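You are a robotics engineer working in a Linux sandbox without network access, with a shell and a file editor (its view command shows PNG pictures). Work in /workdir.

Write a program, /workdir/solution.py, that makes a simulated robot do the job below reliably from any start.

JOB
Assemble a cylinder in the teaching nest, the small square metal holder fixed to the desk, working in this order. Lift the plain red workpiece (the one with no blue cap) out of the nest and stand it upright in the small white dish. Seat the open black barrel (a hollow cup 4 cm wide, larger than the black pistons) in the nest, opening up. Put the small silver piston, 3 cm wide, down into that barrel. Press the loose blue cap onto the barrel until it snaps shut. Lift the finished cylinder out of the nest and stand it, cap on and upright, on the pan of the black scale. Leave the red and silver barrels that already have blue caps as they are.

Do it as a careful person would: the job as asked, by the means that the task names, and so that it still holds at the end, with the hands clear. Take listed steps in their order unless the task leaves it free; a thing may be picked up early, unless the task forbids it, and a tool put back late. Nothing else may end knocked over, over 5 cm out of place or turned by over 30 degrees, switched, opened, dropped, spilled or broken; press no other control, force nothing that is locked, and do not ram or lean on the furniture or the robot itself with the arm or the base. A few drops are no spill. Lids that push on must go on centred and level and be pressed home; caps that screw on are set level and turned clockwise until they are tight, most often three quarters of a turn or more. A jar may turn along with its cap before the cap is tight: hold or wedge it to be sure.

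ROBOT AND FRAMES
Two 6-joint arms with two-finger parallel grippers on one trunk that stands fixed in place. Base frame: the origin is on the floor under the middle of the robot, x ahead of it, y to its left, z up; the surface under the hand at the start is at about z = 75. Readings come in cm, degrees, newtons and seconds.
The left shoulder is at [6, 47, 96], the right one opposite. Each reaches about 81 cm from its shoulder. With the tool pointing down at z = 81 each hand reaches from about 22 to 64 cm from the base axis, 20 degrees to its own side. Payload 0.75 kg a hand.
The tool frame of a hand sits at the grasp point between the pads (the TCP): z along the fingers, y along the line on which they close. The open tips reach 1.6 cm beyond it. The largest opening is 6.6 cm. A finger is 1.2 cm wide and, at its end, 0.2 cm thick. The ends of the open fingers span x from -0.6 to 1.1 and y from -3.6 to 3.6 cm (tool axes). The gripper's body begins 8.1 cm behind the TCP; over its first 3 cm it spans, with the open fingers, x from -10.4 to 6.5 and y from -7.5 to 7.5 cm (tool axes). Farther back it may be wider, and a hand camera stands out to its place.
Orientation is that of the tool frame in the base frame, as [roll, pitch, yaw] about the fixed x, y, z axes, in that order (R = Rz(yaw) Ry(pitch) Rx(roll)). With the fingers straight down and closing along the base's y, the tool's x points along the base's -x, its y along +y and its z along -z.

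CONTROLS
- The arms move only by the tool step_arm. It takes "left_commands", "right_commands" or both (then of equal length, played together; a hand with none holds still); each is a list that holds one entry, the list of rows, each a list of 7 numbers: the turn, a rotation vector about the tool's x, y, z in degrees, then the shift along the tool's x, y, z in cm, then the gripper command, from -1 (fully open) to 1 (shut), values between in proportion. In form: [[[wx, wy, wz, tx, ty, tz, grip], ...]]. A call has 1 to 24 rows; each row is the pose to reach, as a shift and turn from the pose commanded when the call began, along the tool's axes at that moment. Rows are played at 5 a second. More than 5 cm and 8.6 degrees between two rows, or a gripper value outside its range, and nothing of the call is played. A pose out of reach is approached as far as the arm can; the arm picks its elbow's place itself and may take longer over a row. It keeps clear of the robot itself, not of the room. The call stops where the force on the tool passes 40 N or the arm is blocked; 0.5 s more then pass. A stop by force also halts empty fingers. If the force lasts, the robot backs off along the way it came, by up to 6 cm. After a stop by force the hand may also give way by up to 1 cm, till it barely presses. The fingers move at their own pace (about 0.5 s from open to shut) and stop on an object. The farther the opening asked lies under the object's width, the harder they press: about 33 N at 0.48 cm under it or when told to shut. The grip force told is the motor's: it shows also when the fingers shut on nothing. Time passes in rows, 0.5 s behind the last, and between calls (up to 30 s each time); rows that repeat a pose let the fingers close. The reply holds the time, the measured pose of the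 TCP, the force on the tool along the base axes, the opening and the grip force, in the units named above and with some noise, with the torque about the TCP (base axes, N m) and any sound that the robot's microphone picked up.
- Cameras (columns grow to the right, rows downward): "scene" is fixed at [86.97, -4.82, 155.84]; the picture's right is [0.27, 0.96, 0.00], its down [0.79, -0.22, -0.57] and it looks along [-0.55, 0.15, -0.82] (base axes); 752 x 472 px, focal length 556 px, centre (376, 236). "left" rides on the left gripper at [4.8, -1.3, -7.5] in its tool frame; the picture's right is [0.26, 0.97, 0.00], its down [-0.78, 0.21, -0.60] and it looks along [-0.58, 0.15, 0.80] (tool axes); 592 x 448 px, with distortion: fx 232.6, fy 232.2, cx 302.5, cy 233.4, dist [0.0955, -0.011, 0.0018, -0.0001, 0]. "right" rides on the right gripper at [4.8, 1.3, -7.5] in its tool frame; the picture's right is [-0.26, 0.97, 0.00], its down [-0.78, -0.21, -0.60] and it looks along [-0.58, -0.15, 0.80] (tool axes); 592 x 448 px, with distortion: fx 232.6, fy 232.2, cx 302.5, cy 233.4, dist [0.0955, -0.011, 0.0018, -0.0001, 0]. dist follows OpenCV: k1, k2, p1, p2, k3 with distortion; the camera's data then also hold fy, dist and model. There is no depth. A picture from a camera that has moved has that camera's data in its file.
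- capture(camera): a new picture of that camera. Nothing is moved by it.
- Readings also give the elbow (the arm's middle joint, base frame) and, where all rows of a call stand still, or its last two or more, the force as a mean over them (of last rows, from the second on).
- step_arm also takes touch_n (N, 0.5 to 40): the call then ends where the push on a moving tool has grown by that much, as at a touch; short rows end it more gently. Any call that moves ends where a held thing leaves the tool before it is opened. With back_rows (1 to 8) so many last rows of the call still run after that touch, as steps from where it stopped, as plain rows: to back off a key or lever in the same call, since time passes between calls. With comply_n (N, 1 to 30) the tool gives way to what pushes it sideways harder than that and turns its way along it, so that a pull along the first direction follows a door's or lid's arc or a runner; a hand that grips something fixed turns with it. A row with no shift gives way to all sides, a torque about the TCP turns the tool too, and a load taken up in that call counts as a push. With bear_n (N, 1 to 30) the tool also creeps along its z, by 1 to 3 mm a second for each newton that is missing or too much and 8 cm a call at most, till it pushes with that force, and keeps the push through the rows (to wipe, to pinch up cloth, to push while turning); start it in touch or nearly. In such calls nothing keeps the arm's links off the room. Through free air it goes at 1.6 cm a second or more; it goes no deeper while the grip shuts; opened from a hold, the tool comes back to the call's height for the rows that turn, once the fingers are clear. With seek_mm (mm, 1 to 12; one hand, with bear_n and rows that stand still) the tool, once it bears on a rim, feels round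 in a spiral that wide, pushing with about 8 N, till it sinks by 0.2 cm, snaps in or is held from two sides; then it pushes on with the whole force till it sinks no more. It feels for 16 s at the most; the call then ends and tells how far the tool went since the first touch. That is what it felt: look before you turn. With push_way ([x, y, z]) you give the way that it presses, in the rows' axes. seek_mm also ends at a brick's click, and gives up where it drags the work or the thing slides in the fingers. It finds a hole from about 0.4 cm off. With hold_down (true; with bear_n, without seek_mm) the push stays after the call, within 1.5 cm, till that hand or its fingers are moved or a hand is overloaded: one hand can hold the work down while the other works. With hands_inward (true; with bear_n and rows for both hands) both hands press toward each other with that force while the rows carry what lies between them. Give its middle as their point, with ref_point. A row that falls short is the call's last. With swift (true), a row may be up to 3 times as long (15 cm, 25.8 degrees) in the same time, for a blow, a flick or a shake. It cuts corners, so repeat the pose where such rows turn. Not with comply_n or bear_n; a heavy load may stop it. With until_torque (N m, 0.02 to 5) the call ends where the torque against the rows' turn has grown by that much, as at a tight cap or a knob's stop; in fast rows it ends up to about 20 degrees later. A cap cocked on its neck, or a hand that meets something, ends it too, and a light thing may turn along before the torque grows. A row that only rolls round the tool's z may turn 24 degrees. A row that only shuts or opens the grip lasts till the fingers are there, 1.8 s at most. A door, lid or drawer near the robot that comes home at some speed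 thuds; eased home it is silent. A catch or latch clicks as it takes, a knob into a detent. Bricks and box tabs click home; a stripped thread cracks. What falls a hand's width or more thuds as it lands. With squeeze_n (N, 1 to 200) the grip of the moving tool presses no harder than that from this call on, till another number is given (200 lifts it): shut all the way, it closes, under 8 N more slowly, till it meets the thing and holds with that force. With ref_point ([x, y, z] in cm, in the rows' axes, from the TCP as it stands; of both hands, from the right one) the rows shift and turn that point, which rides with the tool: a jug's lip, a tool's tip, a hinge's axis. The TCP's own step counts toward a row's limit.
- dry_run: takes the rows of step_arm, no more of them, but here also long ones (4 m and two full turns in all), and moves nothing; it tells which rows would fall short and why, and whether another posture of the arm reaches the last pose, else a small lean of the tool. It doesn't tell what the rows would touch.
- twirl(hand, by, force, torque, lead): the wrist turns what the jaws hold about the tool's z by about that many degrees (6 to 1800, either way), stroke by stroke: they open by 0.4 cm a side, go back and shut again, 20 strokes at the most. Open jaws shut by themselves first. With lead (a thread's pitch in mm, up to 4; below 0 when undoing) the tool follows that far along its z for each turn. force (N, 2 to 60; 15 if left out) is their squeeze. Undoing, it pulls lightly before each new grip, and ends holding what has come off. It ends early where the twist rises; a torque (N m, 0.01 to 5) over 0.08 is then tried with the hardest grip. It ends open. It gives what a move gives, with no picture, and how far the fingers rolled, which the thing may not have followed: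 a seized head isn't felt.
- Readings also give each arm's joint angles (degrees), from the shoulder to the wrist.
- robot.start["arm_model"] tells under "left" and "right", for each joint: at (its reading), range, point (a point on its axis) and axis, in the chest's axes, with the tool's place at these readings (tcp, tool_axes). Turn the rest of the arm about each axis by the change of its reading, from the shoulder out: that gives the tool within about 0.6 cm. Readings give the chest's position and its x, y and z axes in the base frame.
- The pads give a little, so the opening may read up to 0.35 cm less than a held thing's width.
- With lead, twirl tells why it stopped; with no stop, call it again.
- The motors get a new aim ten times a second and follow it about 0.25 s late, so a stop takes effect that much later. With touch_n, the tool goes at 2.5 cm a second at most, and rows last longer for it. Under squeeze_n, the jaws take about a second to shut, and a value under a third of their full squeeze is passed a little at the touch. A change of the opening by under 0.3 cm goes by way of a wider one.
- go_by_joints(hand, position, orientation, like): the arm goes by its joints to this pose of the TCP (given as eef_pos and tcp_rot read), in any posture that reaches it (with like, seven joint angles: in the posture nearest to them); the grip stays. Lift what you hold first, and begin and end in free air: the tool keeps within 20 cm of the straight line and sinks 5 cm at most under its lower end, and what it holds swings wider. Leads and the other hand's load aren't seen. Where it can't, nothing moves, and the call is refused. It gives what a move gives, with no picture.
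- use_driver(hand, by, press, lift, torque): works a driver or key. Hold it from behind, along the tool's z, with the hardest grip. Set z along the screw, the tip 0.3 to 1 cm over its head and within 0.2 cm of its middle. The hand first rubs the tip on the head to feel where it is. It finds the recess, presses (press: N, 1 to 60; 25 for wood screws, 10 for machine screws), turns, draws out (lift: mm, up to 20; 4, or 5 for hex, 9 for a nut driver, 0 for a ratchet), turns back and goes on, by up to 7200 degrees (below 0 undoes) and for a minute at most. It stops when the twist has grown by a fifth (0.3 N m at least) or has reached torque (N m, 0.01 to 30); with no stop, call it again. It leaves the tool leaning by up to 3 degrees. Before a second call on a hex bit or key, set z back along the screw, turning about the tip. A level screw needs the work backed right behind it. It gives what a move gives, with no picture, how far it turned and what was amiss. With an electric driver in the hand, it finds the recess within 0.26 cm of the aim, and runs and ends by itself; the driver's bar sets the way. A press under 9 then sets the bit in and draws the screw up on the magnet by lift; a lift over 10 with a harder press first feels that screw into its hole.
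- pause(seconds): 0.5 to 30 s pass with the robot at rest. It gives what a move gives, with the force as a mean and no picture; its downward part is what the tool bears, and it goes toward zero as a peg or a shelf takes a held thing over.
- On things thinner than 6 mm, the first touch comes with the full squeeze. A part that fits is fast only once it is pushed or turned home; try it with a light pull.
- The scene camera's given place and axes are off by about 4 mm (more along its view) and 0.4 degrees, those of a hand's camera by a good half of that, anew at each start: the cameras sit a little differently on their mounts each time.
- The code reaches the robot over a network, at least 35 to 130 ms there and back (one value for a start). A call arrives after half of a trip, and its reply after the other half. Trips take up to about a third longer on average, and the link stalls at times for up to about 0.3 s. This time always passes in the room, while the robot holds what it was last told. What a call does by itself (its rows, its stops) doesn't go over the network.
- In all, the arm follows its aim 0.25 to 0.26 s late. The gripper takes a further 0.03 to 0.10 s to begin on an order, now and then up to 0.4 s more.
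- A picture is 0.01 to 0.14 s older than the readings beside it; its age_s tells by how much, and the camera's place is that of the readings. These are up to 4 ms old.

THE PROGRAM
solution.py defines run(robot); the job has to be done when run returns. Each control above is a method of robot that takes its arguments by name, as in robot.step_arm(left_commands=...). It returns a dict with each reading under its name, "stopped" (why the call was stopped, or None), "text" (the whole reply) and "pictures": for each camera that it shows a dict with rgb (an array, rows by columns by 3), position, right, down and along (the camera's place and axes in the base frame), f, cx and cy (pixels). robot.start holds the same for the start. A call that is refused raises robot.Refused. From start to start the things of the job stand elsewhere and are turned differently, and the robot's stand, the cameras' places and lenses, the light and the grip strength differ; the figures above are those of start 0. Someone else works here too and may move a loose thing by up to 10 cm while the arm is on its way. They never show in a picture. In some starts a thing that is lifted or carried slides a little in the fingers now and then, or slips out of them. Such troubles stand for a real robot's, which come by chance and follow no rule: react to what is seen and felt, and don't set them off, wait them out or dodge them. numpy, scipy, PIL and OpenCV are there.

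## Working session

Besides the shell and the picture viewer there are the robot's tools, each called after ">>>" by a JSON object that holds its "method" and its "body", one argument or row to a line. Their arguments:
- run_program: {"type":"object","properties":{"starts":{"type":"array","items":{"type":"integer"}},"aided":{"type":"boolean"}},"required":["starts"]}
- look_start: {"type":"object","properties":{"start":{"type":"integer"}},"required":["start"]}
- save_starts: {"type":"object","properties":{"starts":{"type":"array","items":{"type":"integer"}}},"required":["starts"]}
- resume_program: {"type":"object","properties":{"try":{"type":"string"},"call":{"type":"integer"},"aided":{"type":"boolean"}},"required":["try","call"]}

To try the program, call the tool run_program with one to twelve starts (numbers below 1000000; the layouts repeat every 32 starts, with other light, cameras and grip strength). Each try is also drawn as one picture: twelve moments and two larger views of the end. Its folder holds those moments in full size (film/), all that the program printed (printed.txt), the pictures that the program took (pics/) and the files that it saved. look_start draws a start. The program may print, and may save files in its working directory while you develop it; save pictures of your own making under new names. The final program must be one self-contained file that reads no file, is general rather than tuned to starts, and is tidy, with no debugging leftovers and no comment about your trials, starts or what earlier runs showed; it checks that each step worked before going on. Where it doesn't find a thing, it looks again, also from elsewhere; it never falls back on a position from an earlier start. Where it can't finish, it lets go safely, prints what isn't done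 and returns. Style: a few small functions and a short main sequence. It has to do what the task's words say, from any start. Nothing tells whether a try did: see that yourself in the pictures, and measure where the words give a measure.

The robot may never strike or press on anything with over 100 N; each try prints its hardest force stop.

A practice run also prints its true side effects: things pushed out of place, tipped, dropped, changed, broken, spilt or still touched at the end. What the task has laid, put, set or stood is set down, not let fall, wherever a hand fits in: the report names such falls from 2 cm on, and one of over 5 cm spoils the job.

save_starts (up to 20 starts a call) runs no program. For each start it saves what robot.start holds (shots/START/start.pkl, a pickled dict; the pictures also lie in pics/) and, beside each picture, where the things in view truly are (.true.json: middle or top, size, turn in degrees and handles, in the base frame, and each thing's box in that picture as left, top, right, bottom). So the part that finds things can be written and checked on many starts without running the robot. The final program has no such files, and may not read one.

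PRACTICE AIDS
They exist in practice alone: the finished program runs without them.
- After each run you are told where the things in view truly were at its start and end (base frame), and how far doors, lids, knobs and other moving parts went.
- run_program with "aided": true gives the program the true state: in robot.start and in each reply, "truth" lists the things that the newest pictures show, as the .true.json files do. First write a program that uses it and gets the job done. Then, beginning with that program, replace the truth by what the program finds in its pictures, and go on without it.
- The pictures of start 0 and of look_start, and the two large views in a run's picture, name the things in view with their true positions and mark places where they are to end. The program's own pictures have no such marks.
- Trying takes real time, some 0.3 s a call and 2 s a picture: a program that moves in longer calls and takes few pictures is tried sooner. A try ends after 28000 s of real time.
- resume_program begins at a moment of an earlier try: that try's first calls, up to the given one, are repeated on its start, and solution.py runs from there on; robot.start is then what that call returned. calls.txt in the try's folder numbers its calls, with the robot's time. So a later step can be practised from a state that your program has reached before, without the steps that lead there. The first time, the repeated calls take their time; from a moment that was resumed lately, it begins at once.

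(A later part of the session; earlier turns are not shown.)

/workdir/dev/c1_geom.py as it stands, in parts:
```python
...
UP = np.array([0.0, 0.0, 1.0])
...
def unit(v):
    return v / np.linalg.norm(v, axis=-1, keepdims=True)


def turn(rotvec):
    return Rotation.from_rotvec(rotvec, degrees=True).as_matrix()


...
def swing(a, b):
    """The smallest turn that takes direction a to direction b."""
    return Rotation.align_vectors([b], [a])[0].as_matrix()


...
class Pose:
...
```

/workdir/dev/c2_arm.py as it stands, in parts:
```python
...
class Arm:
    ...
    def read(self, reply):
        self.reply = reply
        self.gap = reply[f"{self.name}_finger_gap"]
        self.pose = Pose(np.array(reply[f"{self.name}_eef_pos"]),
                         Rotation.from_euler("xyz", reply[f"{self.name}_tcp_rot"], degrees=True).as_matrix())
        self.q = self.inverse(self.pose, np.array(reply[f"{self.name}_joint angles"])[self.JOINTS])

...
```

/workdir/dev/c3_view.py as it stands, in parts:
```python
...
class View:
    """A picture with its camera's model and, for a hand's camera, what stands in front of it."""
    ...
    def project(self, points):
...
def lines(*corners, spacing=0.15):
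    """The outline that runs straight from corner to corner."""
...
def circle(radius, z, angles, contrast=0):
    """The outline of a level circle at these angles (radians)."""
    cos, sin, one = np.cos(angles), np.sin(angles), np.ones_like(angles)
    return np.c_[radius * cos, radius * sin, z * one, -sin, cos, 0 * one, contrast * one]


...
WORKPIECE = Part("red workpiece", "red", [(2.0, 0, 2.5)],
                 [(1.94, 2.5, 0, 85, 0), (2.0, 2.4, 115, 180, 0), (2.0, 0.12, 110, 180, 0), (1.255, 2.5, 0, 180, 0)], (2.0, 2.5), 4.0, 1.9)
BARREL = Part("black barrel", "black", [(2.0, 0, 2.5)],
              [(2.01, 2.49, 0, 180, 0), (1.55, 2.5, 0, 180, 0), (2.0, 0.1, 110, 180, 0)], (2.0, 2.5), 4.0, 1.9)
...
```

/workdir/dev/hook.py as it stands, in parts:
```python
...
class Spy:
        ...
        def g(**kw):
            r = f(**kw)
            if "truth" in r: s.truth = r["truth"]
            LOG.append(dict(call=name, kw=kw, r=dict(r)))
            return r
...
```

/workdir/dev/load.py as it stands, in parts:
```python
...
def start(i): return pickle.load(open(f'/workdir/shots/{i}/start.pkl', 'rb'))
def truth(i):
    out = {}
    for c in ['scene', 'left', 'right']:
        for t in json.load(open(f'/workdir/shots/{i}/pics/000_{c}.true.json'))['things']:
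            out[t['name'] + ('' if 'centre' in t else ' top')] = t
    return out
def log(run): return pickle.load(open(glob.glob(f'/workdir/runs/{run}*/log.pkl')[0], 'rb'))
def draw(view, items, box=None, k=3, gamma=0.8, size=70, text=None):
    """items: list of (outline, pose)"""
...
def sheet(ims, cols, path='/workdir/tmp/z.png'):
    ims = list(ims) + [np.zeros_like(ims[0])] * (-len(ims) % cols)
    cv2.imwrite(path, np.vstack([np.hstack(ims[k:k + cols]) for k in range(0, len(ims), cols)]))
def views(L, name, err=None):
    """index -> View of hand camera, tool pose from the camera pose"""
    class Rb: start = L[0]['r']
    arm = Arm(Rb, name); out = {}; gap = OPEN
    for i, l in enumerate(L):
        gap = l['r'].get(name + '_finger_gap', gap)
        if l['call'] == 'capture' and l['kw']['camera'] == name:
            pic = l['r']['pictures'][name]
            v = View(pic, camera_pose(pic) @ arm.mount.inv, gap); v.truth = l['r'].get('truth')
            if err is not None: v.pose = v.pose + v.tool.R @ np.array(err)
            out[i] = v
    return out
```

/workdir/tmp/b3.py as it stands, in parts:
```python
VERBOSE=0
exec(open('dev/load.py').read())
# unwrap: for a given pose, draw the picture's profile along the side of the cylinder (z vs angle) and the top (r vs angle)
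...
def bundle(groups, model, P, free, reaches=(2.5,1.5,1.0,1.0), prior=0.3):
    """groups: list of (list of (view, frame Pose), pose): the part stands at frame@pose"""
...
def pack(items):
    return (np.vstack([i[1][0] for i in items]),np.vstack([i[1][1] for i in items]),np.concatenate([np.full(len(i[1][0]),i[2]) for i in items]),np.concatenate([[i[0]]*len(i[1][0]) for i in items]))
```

View /workdir/tmp/z.png

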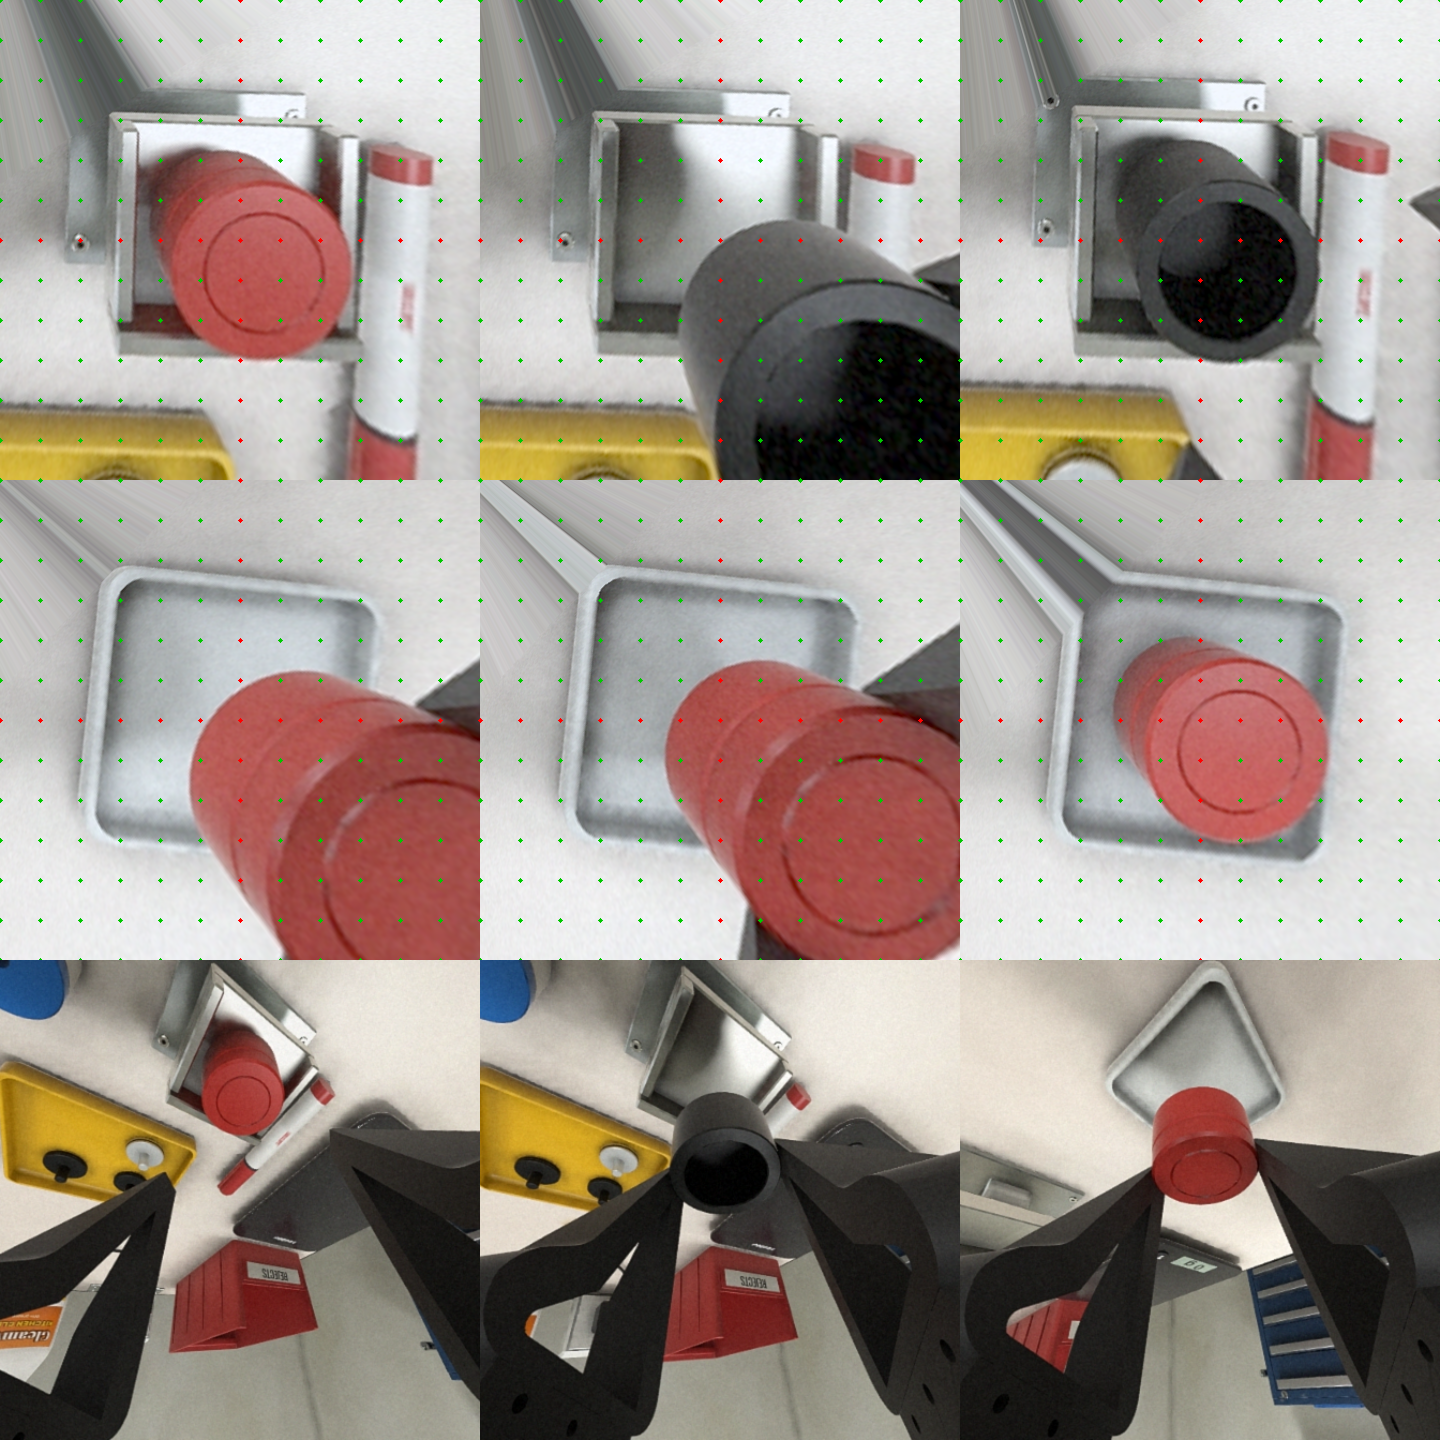

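```bash
cd /workdir; cat > tmp/c2.py <<'E'
exec(open('tmp/b3.py').read())
E=[-.11,-.04,-.16]
A=views(log('004'),'right',E); B=views(log('005'),'right',E)
I=Pose(np.zeros(3)); VERBOSE=1
hw=Pose(np.array([1.24,-.01,2.91]),swing(UP,[-.38,0,-.925]))
for i in (20,22,25,28): A[i].blockers=[(WORKPIECE,A[i].tool@hw)]
for i in (49,51): A[i].blockers=[(BARREL,A[i].tool@Pose(np.array([1.0,-.02,2.85]),swing(UP,[-.38,0,-.925])))]
for i in (4,5,7): A[i].blockers=[(WORKPIECE,Pose(np.array([48.46,-1.4,78.78])))]
A[33].blockers=[(WORKPIECE,Pose(np.array([33.0,2.5,75.3])))]
A[58].blockers=[(BARREL,Pose(np.array([48.27,-1.28,78.72])))]
def L(a,b,n=20):
    a,b=np.array(a,float),np.array(b,float); return a+(b-a)*np.linspace(0,1,n)[:,None],np.tile(unit(b-a),(n,1))
def model(P,eye):
    i,o,h,f=P['i'],P['o'],P['h'],P['f']
    return pack([('il',L([-2.2,-i,h],[2.2,-i,h]),0),('ir',L([-2.2,i,h],[2.2,i,h]),0),('ib',L([P['ib'],-2.2,h],[P['ib'],2.2,h]),0),
     ('ol',L([-2.2,-o,h],[2.6,-o,h]),0),('or',L([-2.2,o,h],[2.6,o,h]),0),('ob',L([P['ob'],-2.6,h],[P['ob'],2.6,h]),0),
     ('front',L([f,-2.4,0],[f,2.4,0]),0),('fb',L([P['ib'],-2.2,0],[P['ib'],2.2,0]),0),('fr',L([-2.2,i,0],[2.2,i,0]),0),('end',L([P['e'],-2.9,h],[P['e'],-2.65,h],3),0),('end2',L([P['e'],2.9,h],[P['e'],2.65,h],3),0)])
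P=dict(i=2.6,o=2.95,h=1.0,f=-2.95,ib=2.6,ob=2.95,e=-2.55)
n0=Pose(np.array([48.37,-1.33,78.72]))
P,poses=bundle([([(A[i],I) for i in (4,7,20)],n0),([(A[i],I) for i in (49,51,58)],n0)],model,P,['i','o','h','f','ob','e'],reaches=(4,3,2,1.5),prior=0.2)
ims=[draw(A[i],[(lambda e:model(P,e)[0],poses[g])],k=2,size=110) for g,i in ((0,4),(0,20),(1,49),(1,51))]
def sq(h,z,n=20,c=2.6): 
    r=[L(*[turn([0,0,a])@p for p in ([-c,-h,z],[c,-h,z])],n) for a in (0,90,180,270)]
    return np.vstack([x[0] for x in r]),np.vstack([x[1] for x in r])
def model(P,eye): return pack([('in',sq(P['i'],P['h']),0),('out',sq(P['o'],P['h']),0)])
P=dict(i=3.15,o=3.45,h=1.2)
d0=Pose(np.array([32.65,2.15,74.9]),turn([0,0,-5]))
P,poses=bundle([([(A[i],I) for i in (22,25,28)],d0),([(A[33],I)],d0+[.1,.15,0])],model,P,['i','o'],reaches=(4,3,2,1.5),prior=0.2)
ims+=[draw(A[i],[(lambda e:model(P,e)[0],poses[g])],k=2,size=110) for g,i in ((0,22),(0,25),(0,28),(1,33))]
sheet(ims,4)
E
python3 tmp/c2.py
cat > tmp/c3.py <<'E'
exec(open('dev/load.py').read())
ims=[]
for i in range(20):
    im=start(i)['pictures']['scene']['rgb'][...,::-1]
    im=cv2.resize(im,(470,295),interpolation=cv2.INTER_AREA); cv2.putText(im,str(i),(5,20),0,0.7,(0,0,255),2); ims.append(im)
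sheet(ims,4,'tmp/y.png')
E
python3 tmp/c3.py
```

```text
{'i': 2.556, 'o': 2.893, 'h': 1.076, 'f': -2.65, 'ib': 2.6, 'ob': 3.007, 'e': -2.351}
  pose [48.22 -1.46 78.91] [-2.   0.5]
  pose [48.17 -1.49 78.93] [-2.   0.9]
    0 il:+0.43/1.0 ir:+0.13/0.8 ib:+0.06/0.5 ol:+0.25/1.0 or:-0.15/1.0 ob:-0.02/1.0 front:+0.05/1.0 fb:-0.22/0.2 fr:-0.25/0.5 end:+0.05/1.0 end2:+0.58/1.0
    0 il:-0.02/1.0 ir:+0.14/0.3 ib:+0.19/0.2 ol:-0.14/1.0 or:+0.00/0.4 ob:+0.20/0.4 front:-0.72/1.0 fb:-0.04/0.0 fr:-0.27/0.2 end:-0.35/1.0 end2:+0.83/1.0
    0 il:-0.21/0.9 ir:-0.66/0.3 ib:-0.07/0.2 ol:-0.20/1.0 or:-0.67/0.3 ob:+1.59/0.3 front:+0.72/0.9 fb:-0.42/0.1 fr:-0.69/0.1 end:+1.39/1.0 end2:-0.48/1.0
    1 il:-0.13/1.0 ir:+0.10/0.3 ib:+0.13/0.2 ol:-0.02/0.9 or:-0.16/0.3 ob:-0.00/0.3 front:+0.51/1.0 fb:-0.35/0.1 fr:+0.14/0.1 end:-0.05/0.8 end2:-0.18/1.0
    1 il:-0.47/0.9 ir:-0.16/0.3 ib:+0.29/0.3 ol:-0.41/0.9 or:-0.20/0.3 ob:+0.10/0.3 front:-0.19/0.9 fb:+0.89/0.0 fr:-0.72/0.1 end:+0.21/1.0 end2:-0.17/1.0
    1 il:+0.39/1.0 ir:+0.08/0.5 ib:-0.04/0.7 ol:+0.35/1.0 or:-0.18/0.8 ob:-0.01/1.0 front:-1.48/0.9 fb:+0.90/0.0 fr:+0.22/0.2 end:+0.09/0.7 end2:+0.35/1.0
{'i': 3.195, 'o': 3.464, 'h': 1.2}
  pose [32.81  2.3  74.63] [-1.6  0.2]
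  pose [32.87  2.43 74.67] [-0.1  0.7]
    0 in:-0.21/0.6 out:-0.27/0.6
    0 in:-0.14/0.6 out:+0.21/0.6
    0 in:+0.37/0.5 out:+0.59/0.5
    1 in:-0.11/0.7 out:-0.06/0.9
```

View /workdir/tmp/z.png

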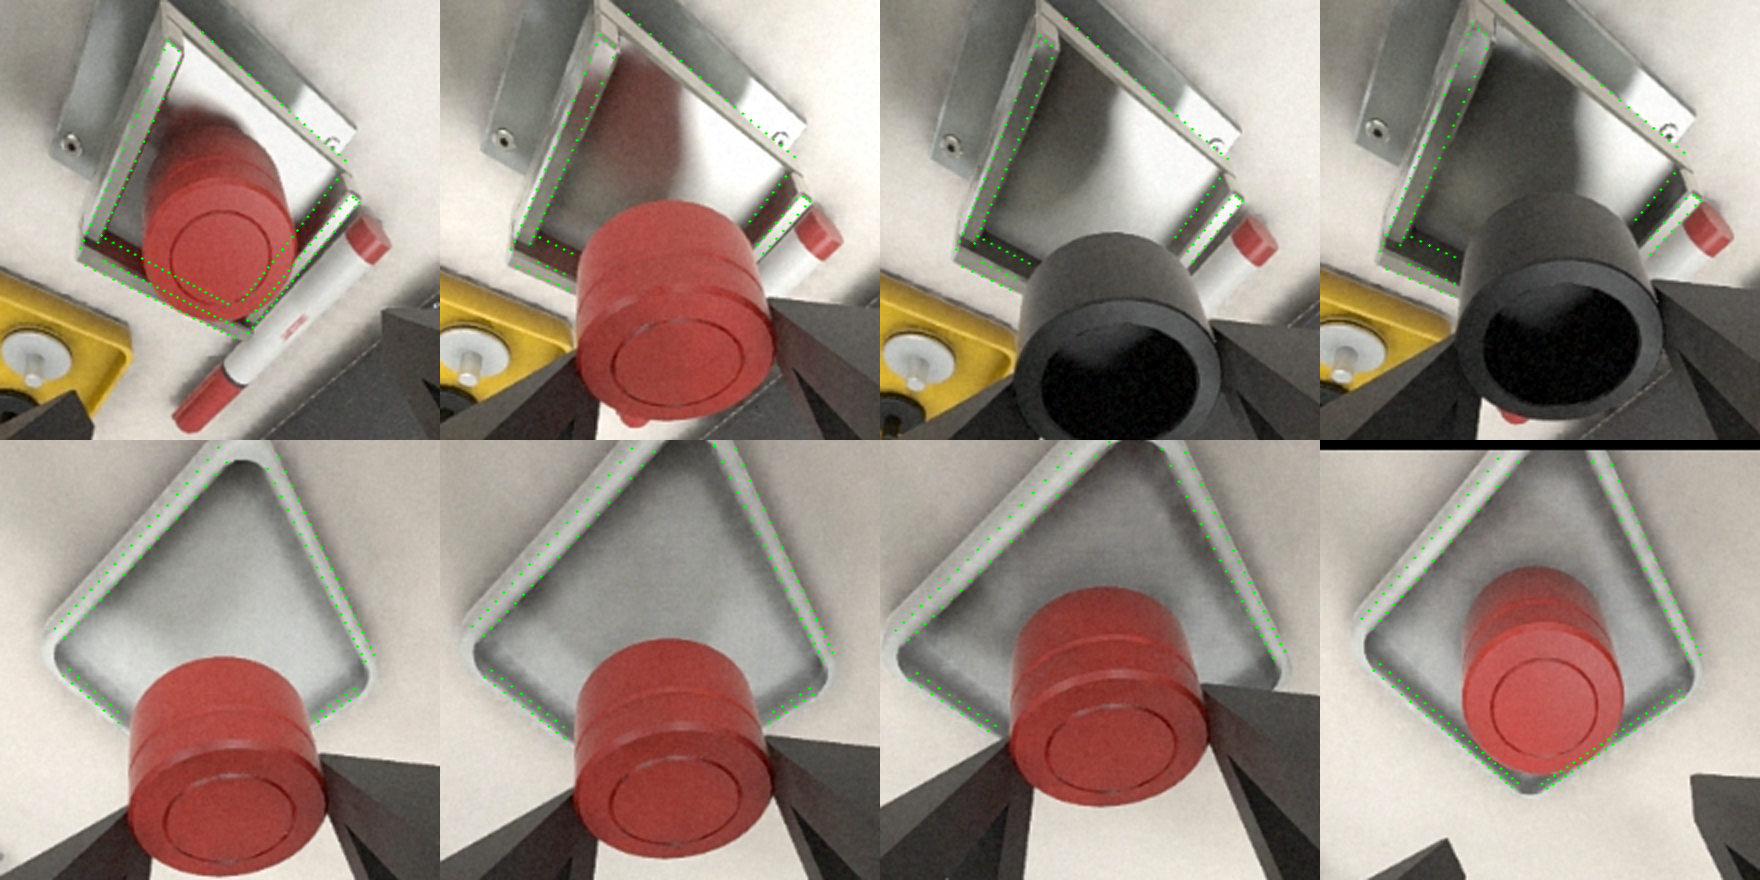

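View /workdir/tmp/y.png

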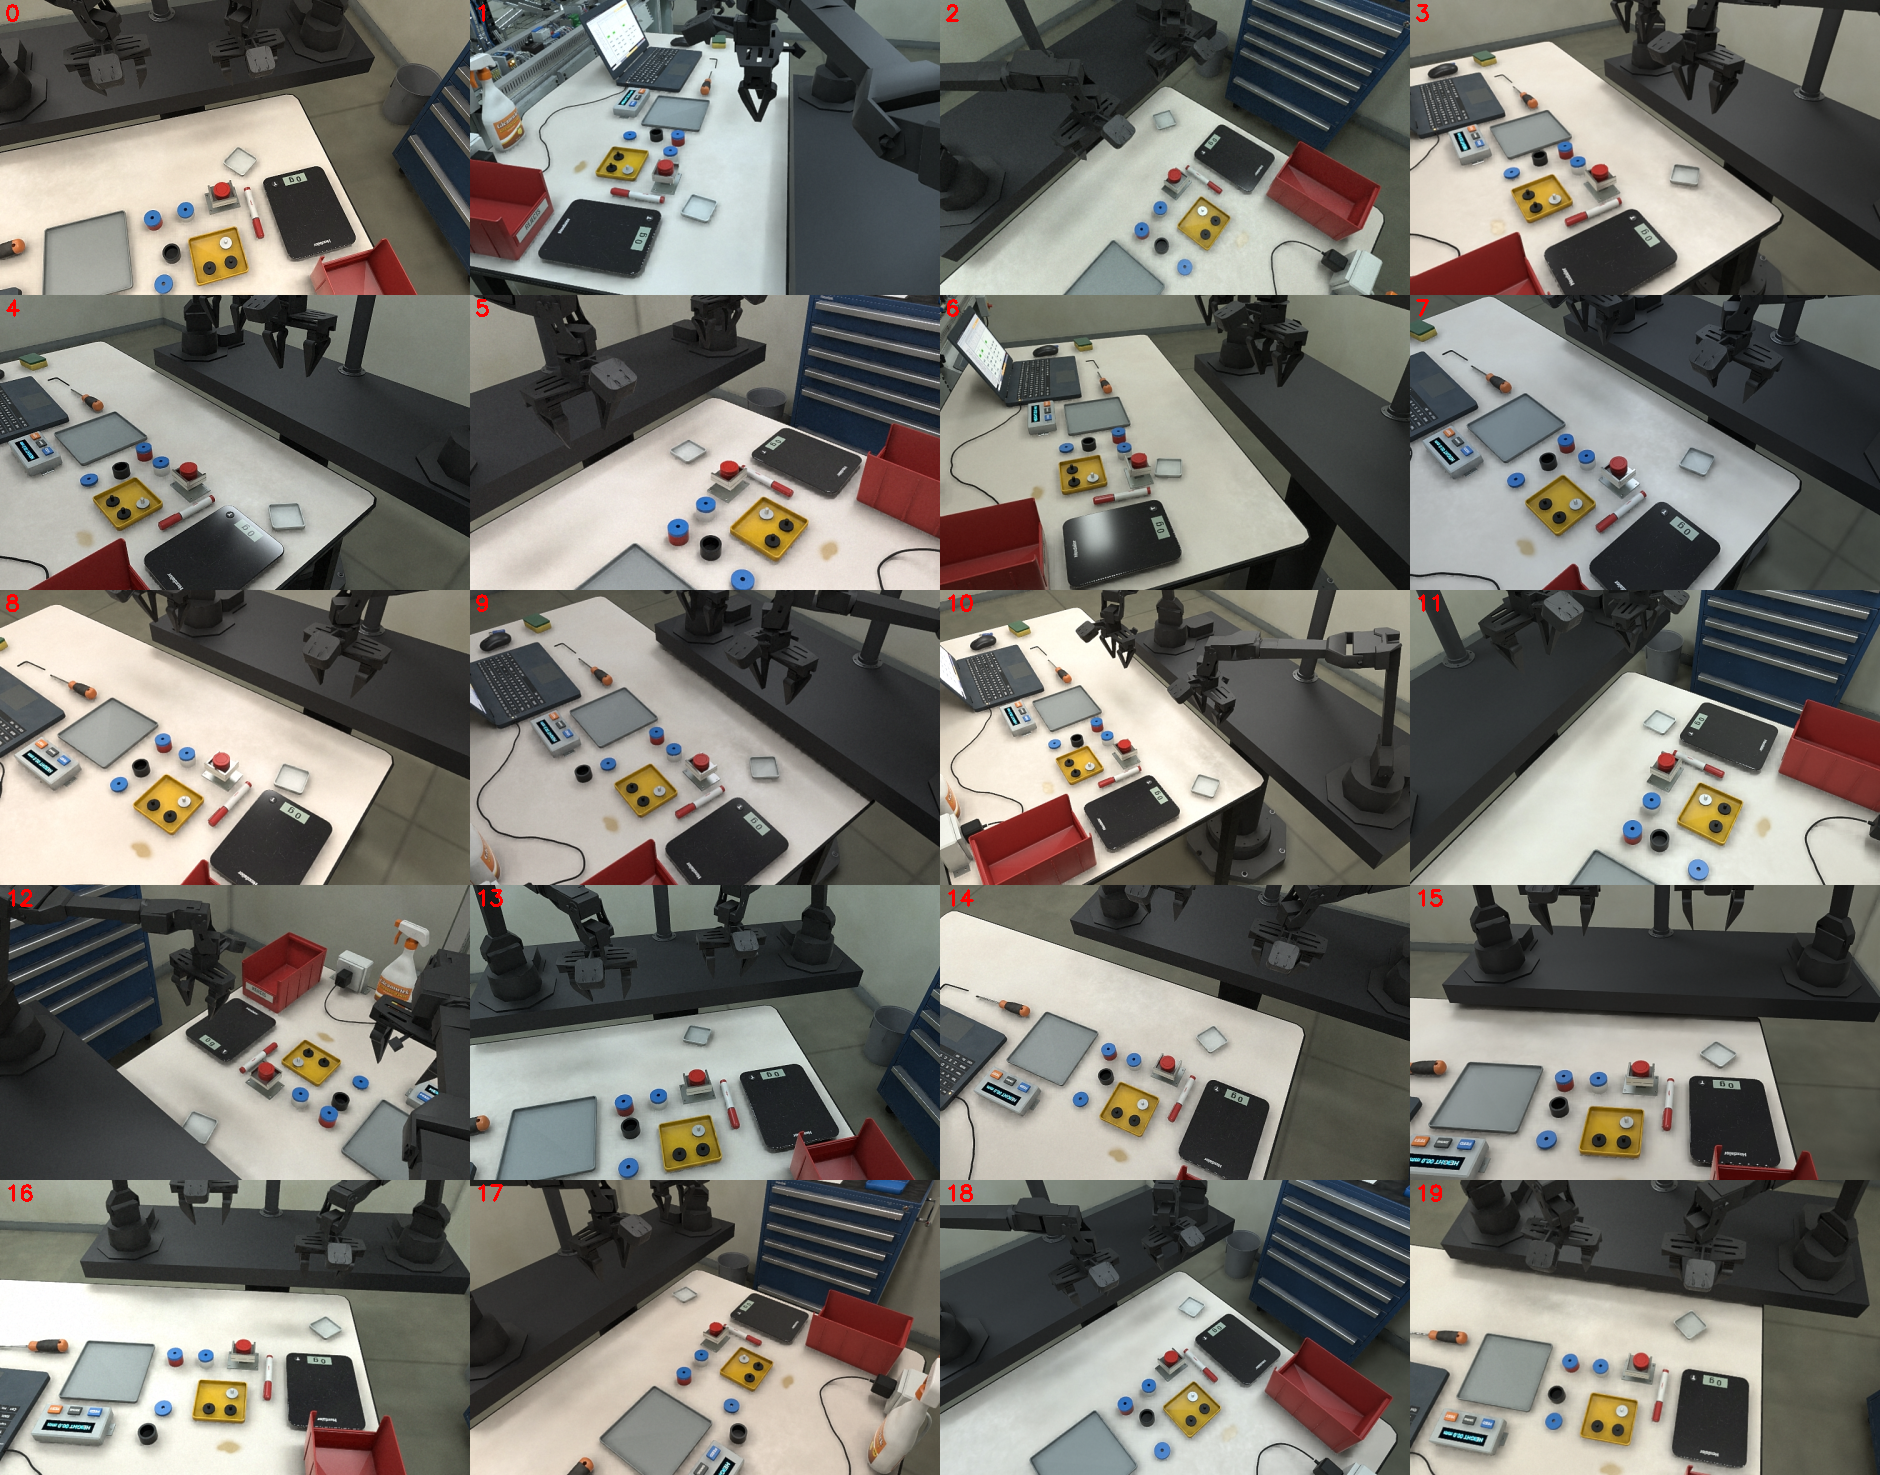

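```bash
cd /workdir; cat > tmp/c4.py <<'E'
exec(open('dev/load.py').read())
ims=[]
for i in (0,13,15,4,10,19):
    s=start(i); v=View(s['pictures']['scene'])
    im=(255*np.clip(v.rgb,0,1)**0.5).astype('uint8')[...,::-1].copy()
    X,Z0,Z1,Y=[float(a) for a in sys.argv[1:5]]
    for a,b in [([X,-Y,Z1],[X,Y,Z1]),([X,-Y,Z0],[X,Y,Z0]),([X,Y,Z1],[-10,Y,Z1]),([X,-Y,Z1],[-10,-Y,Z1])]:
        for p in v.project(lines(a,b,spacing=2)[:,:3]): cv2.circle(im,tuple(p.round().astype(int)),1,(0,255,0),-1)
    ims.append(im)
sheet(ims,2)
for i in range(20):
    t=truth(i); g=lambda n,k='centre': t.get(n,{}).get(k)
    print(i,'nest',g('teaching nest on the desk top','top'),'wp',g('red workpiece'),'dish',g('white weighing dish'),'barrel',g('black cylinder barrel'),'L',start(i)['left_eef_pos'],'R',start(i)['right_eef_pos'])
E
python3 tmp/c4.py 18 79.3 83.3 60
```

```text
0 nest [48.5, 3.5, 78.8] wp [48.5, 3.5, 80.0] dish [38.7, 11.0, 75.6] barrel [59.0, -11.1, 76.2] L [32.73, 13.53, 100.98] R [32.74, -13.44, 104.62]
1 nest [48.5, -6.5, 78.8] wp [48.5, -6.5, 80.0] dish [38.4, 1.1, 75.6] barrel [56.9, -24.9, 76.2] L [27.94, 8.0, 108.76] R [42.47, -31.69, 105.49]
2 nest [48.5, -6.5, 78.8] wp [47.5, -6.3, 80.0] dish [29.4, 10.7, 75.6] barrel [56.8, -23.7, 76.2] L [34.56, 7.46, 103.61] R [36.29, -20.75, 103.54]
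3 nest [48.5, -6.5, 78.8] wp [48.5, -6.5, 80.0] dish [28.7, 1.5, 75.6] barrel [57.0, -25.1, 76.2] L [33.99, 10.1, 102.63] R [30.84, -17.43, 107.69]
4 nest [48.5, 3.5, 78.8] wp [48.5, 3.5, 80.0] dish [39.0, 24.8, 75.6] barrel [57.9, -11.5, 76.2] L [31.34, 16.56, 105.56] R [28.26, -6.56, 106.66]
5 nest [48.5, -1.5, 78.8] wp [48.5, -1.5, 80.0] dish [32.9, 2.2, 75.6] barrel [56.8, -17.6, 76.2] L [32.84, 13.23, 101.62] R [38.79, -26.78, 98.72]
6 nest [53.5, -6.5, 78.8] wp [53.1, -6.2, 80.0] dish [45.3, -6.7, 75.6] barrel [63.8, -23.0, 76.2] L [28.34, 6.29, 105.76] R [30.86, -17.45, 108.92]
7 nest [48.5, -1.5, 78.8] wp [47.9, -1.9, 80.0] dish [31.3, 8.0, 75.6] barrel [56.6, -17.7, 76.2] L [32.72, 13.57, 101.45] R [37.16, -19.11, 102.57]
8 nest [48.5, -6.5, 78.8] wp [48.5, -6.5, 80.0] dish [40.0, 7.6, 75.6] barrel [58.8, -23.0, 76.2] L [33.68, 10.98, 100.68] R [39.41, -27.7, 104.25]
9 nest [43.5, -1.5, 78.8] wp [43.5, -1.5, 80.0] dish [29.6, 6.7, 75.6] barrel [66.5, -19.5, 76.2] L [34.14, 9.59, 104.52] R [30.91, -17.29, 106.74]
10 nest [48.5, -6.5, 78.8] wp [48.5, -6.5, 80.0] dish [34.9, 16.6, 75.6] barrel [58.5, -20.9, 76.2] L [32.73, 13.46, 98.66] R [40.84, -21.32, 100.56]
11 nest [48.5, -1.5, 78.8] wp [48.5, -1.5, 80.0] dish [38.8, 13.4, 75.6] barrel [55.6, -17.6, 76.2] L [32.7, 13.6, 99.49] R [26.43, -11.91, 107.41]
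12 nest [43.5, -1.5, 78.8] wp [43.5, -1.5, 80.0] dish [23.1, 1.2, 75.6] barrel [51.0, -18.6, 76.2] L [34.09, 9.39, 99.65] R [42.72, -29.83, 104.58]
13 nest [48.5, -1.5, 78.8] wp [48.5, -1.5, 80.0] dish [28.5, 2.6, 75.6] barrel [56.2, -18.0, 76.2] L [34.14, 9.45, 98.92] R [37.67, -18.18, 99.31]
14 nest [53.5, -6.5, 78.8] wp [53.5, -6.5, 80.0] dish [38.8, 0.7, 75.6] barrel [61.9, -21.0, 76.2] L [33.48, 11.64, 103.39] R [31.0, -17.22, 108.59]
15 nest [43.5, -1.5, 78.8] wp [43.5, -1.5, 80.0] dish [32.3, 17.1, 75.6] barrel [52.2, -18.4, 76.2] L [26.62, 11.42, 107.84] R [30.93, -17.25, 107.48]
16 nest [48.5, -6.5, 78.8] wp [48.5, -6.5, 80.0] dish [34.6, 16.2, 75.6] barrel [72.1, -25.7, 76.2] L [40.15, 11.52, 96.3] R [31.44, -16.38, 105.77]
17 nest [48.5, -1.5, 78.8] wp [48.5, -1.5, 80.0] dish [26.2, 11.9, 75.6] barrel [70.4, -24.9, 76.2] L [28.25, 6.62, 108.47] R [34.86, -23.19, 106.2]
18 nest [48.5, -1.5, 78.8] wp [48.5, -1.5, 80.0] dish [35.5, 19.2, 75.6] barrel [56.2, -16.7, 76.2] L [33.13, 12.48, 98.57] R [32.96, -12.87, 101.05]
19 nest [43.5, 3.5, 78.8] wp [42.9, 4.0, 80.0] dish [27.3, 15.0, 75.6] barrel [53.7, -15.1, 76.2] L [32.57, 13.88, 102.96] R [32.72, -13.5, 101.29]
```

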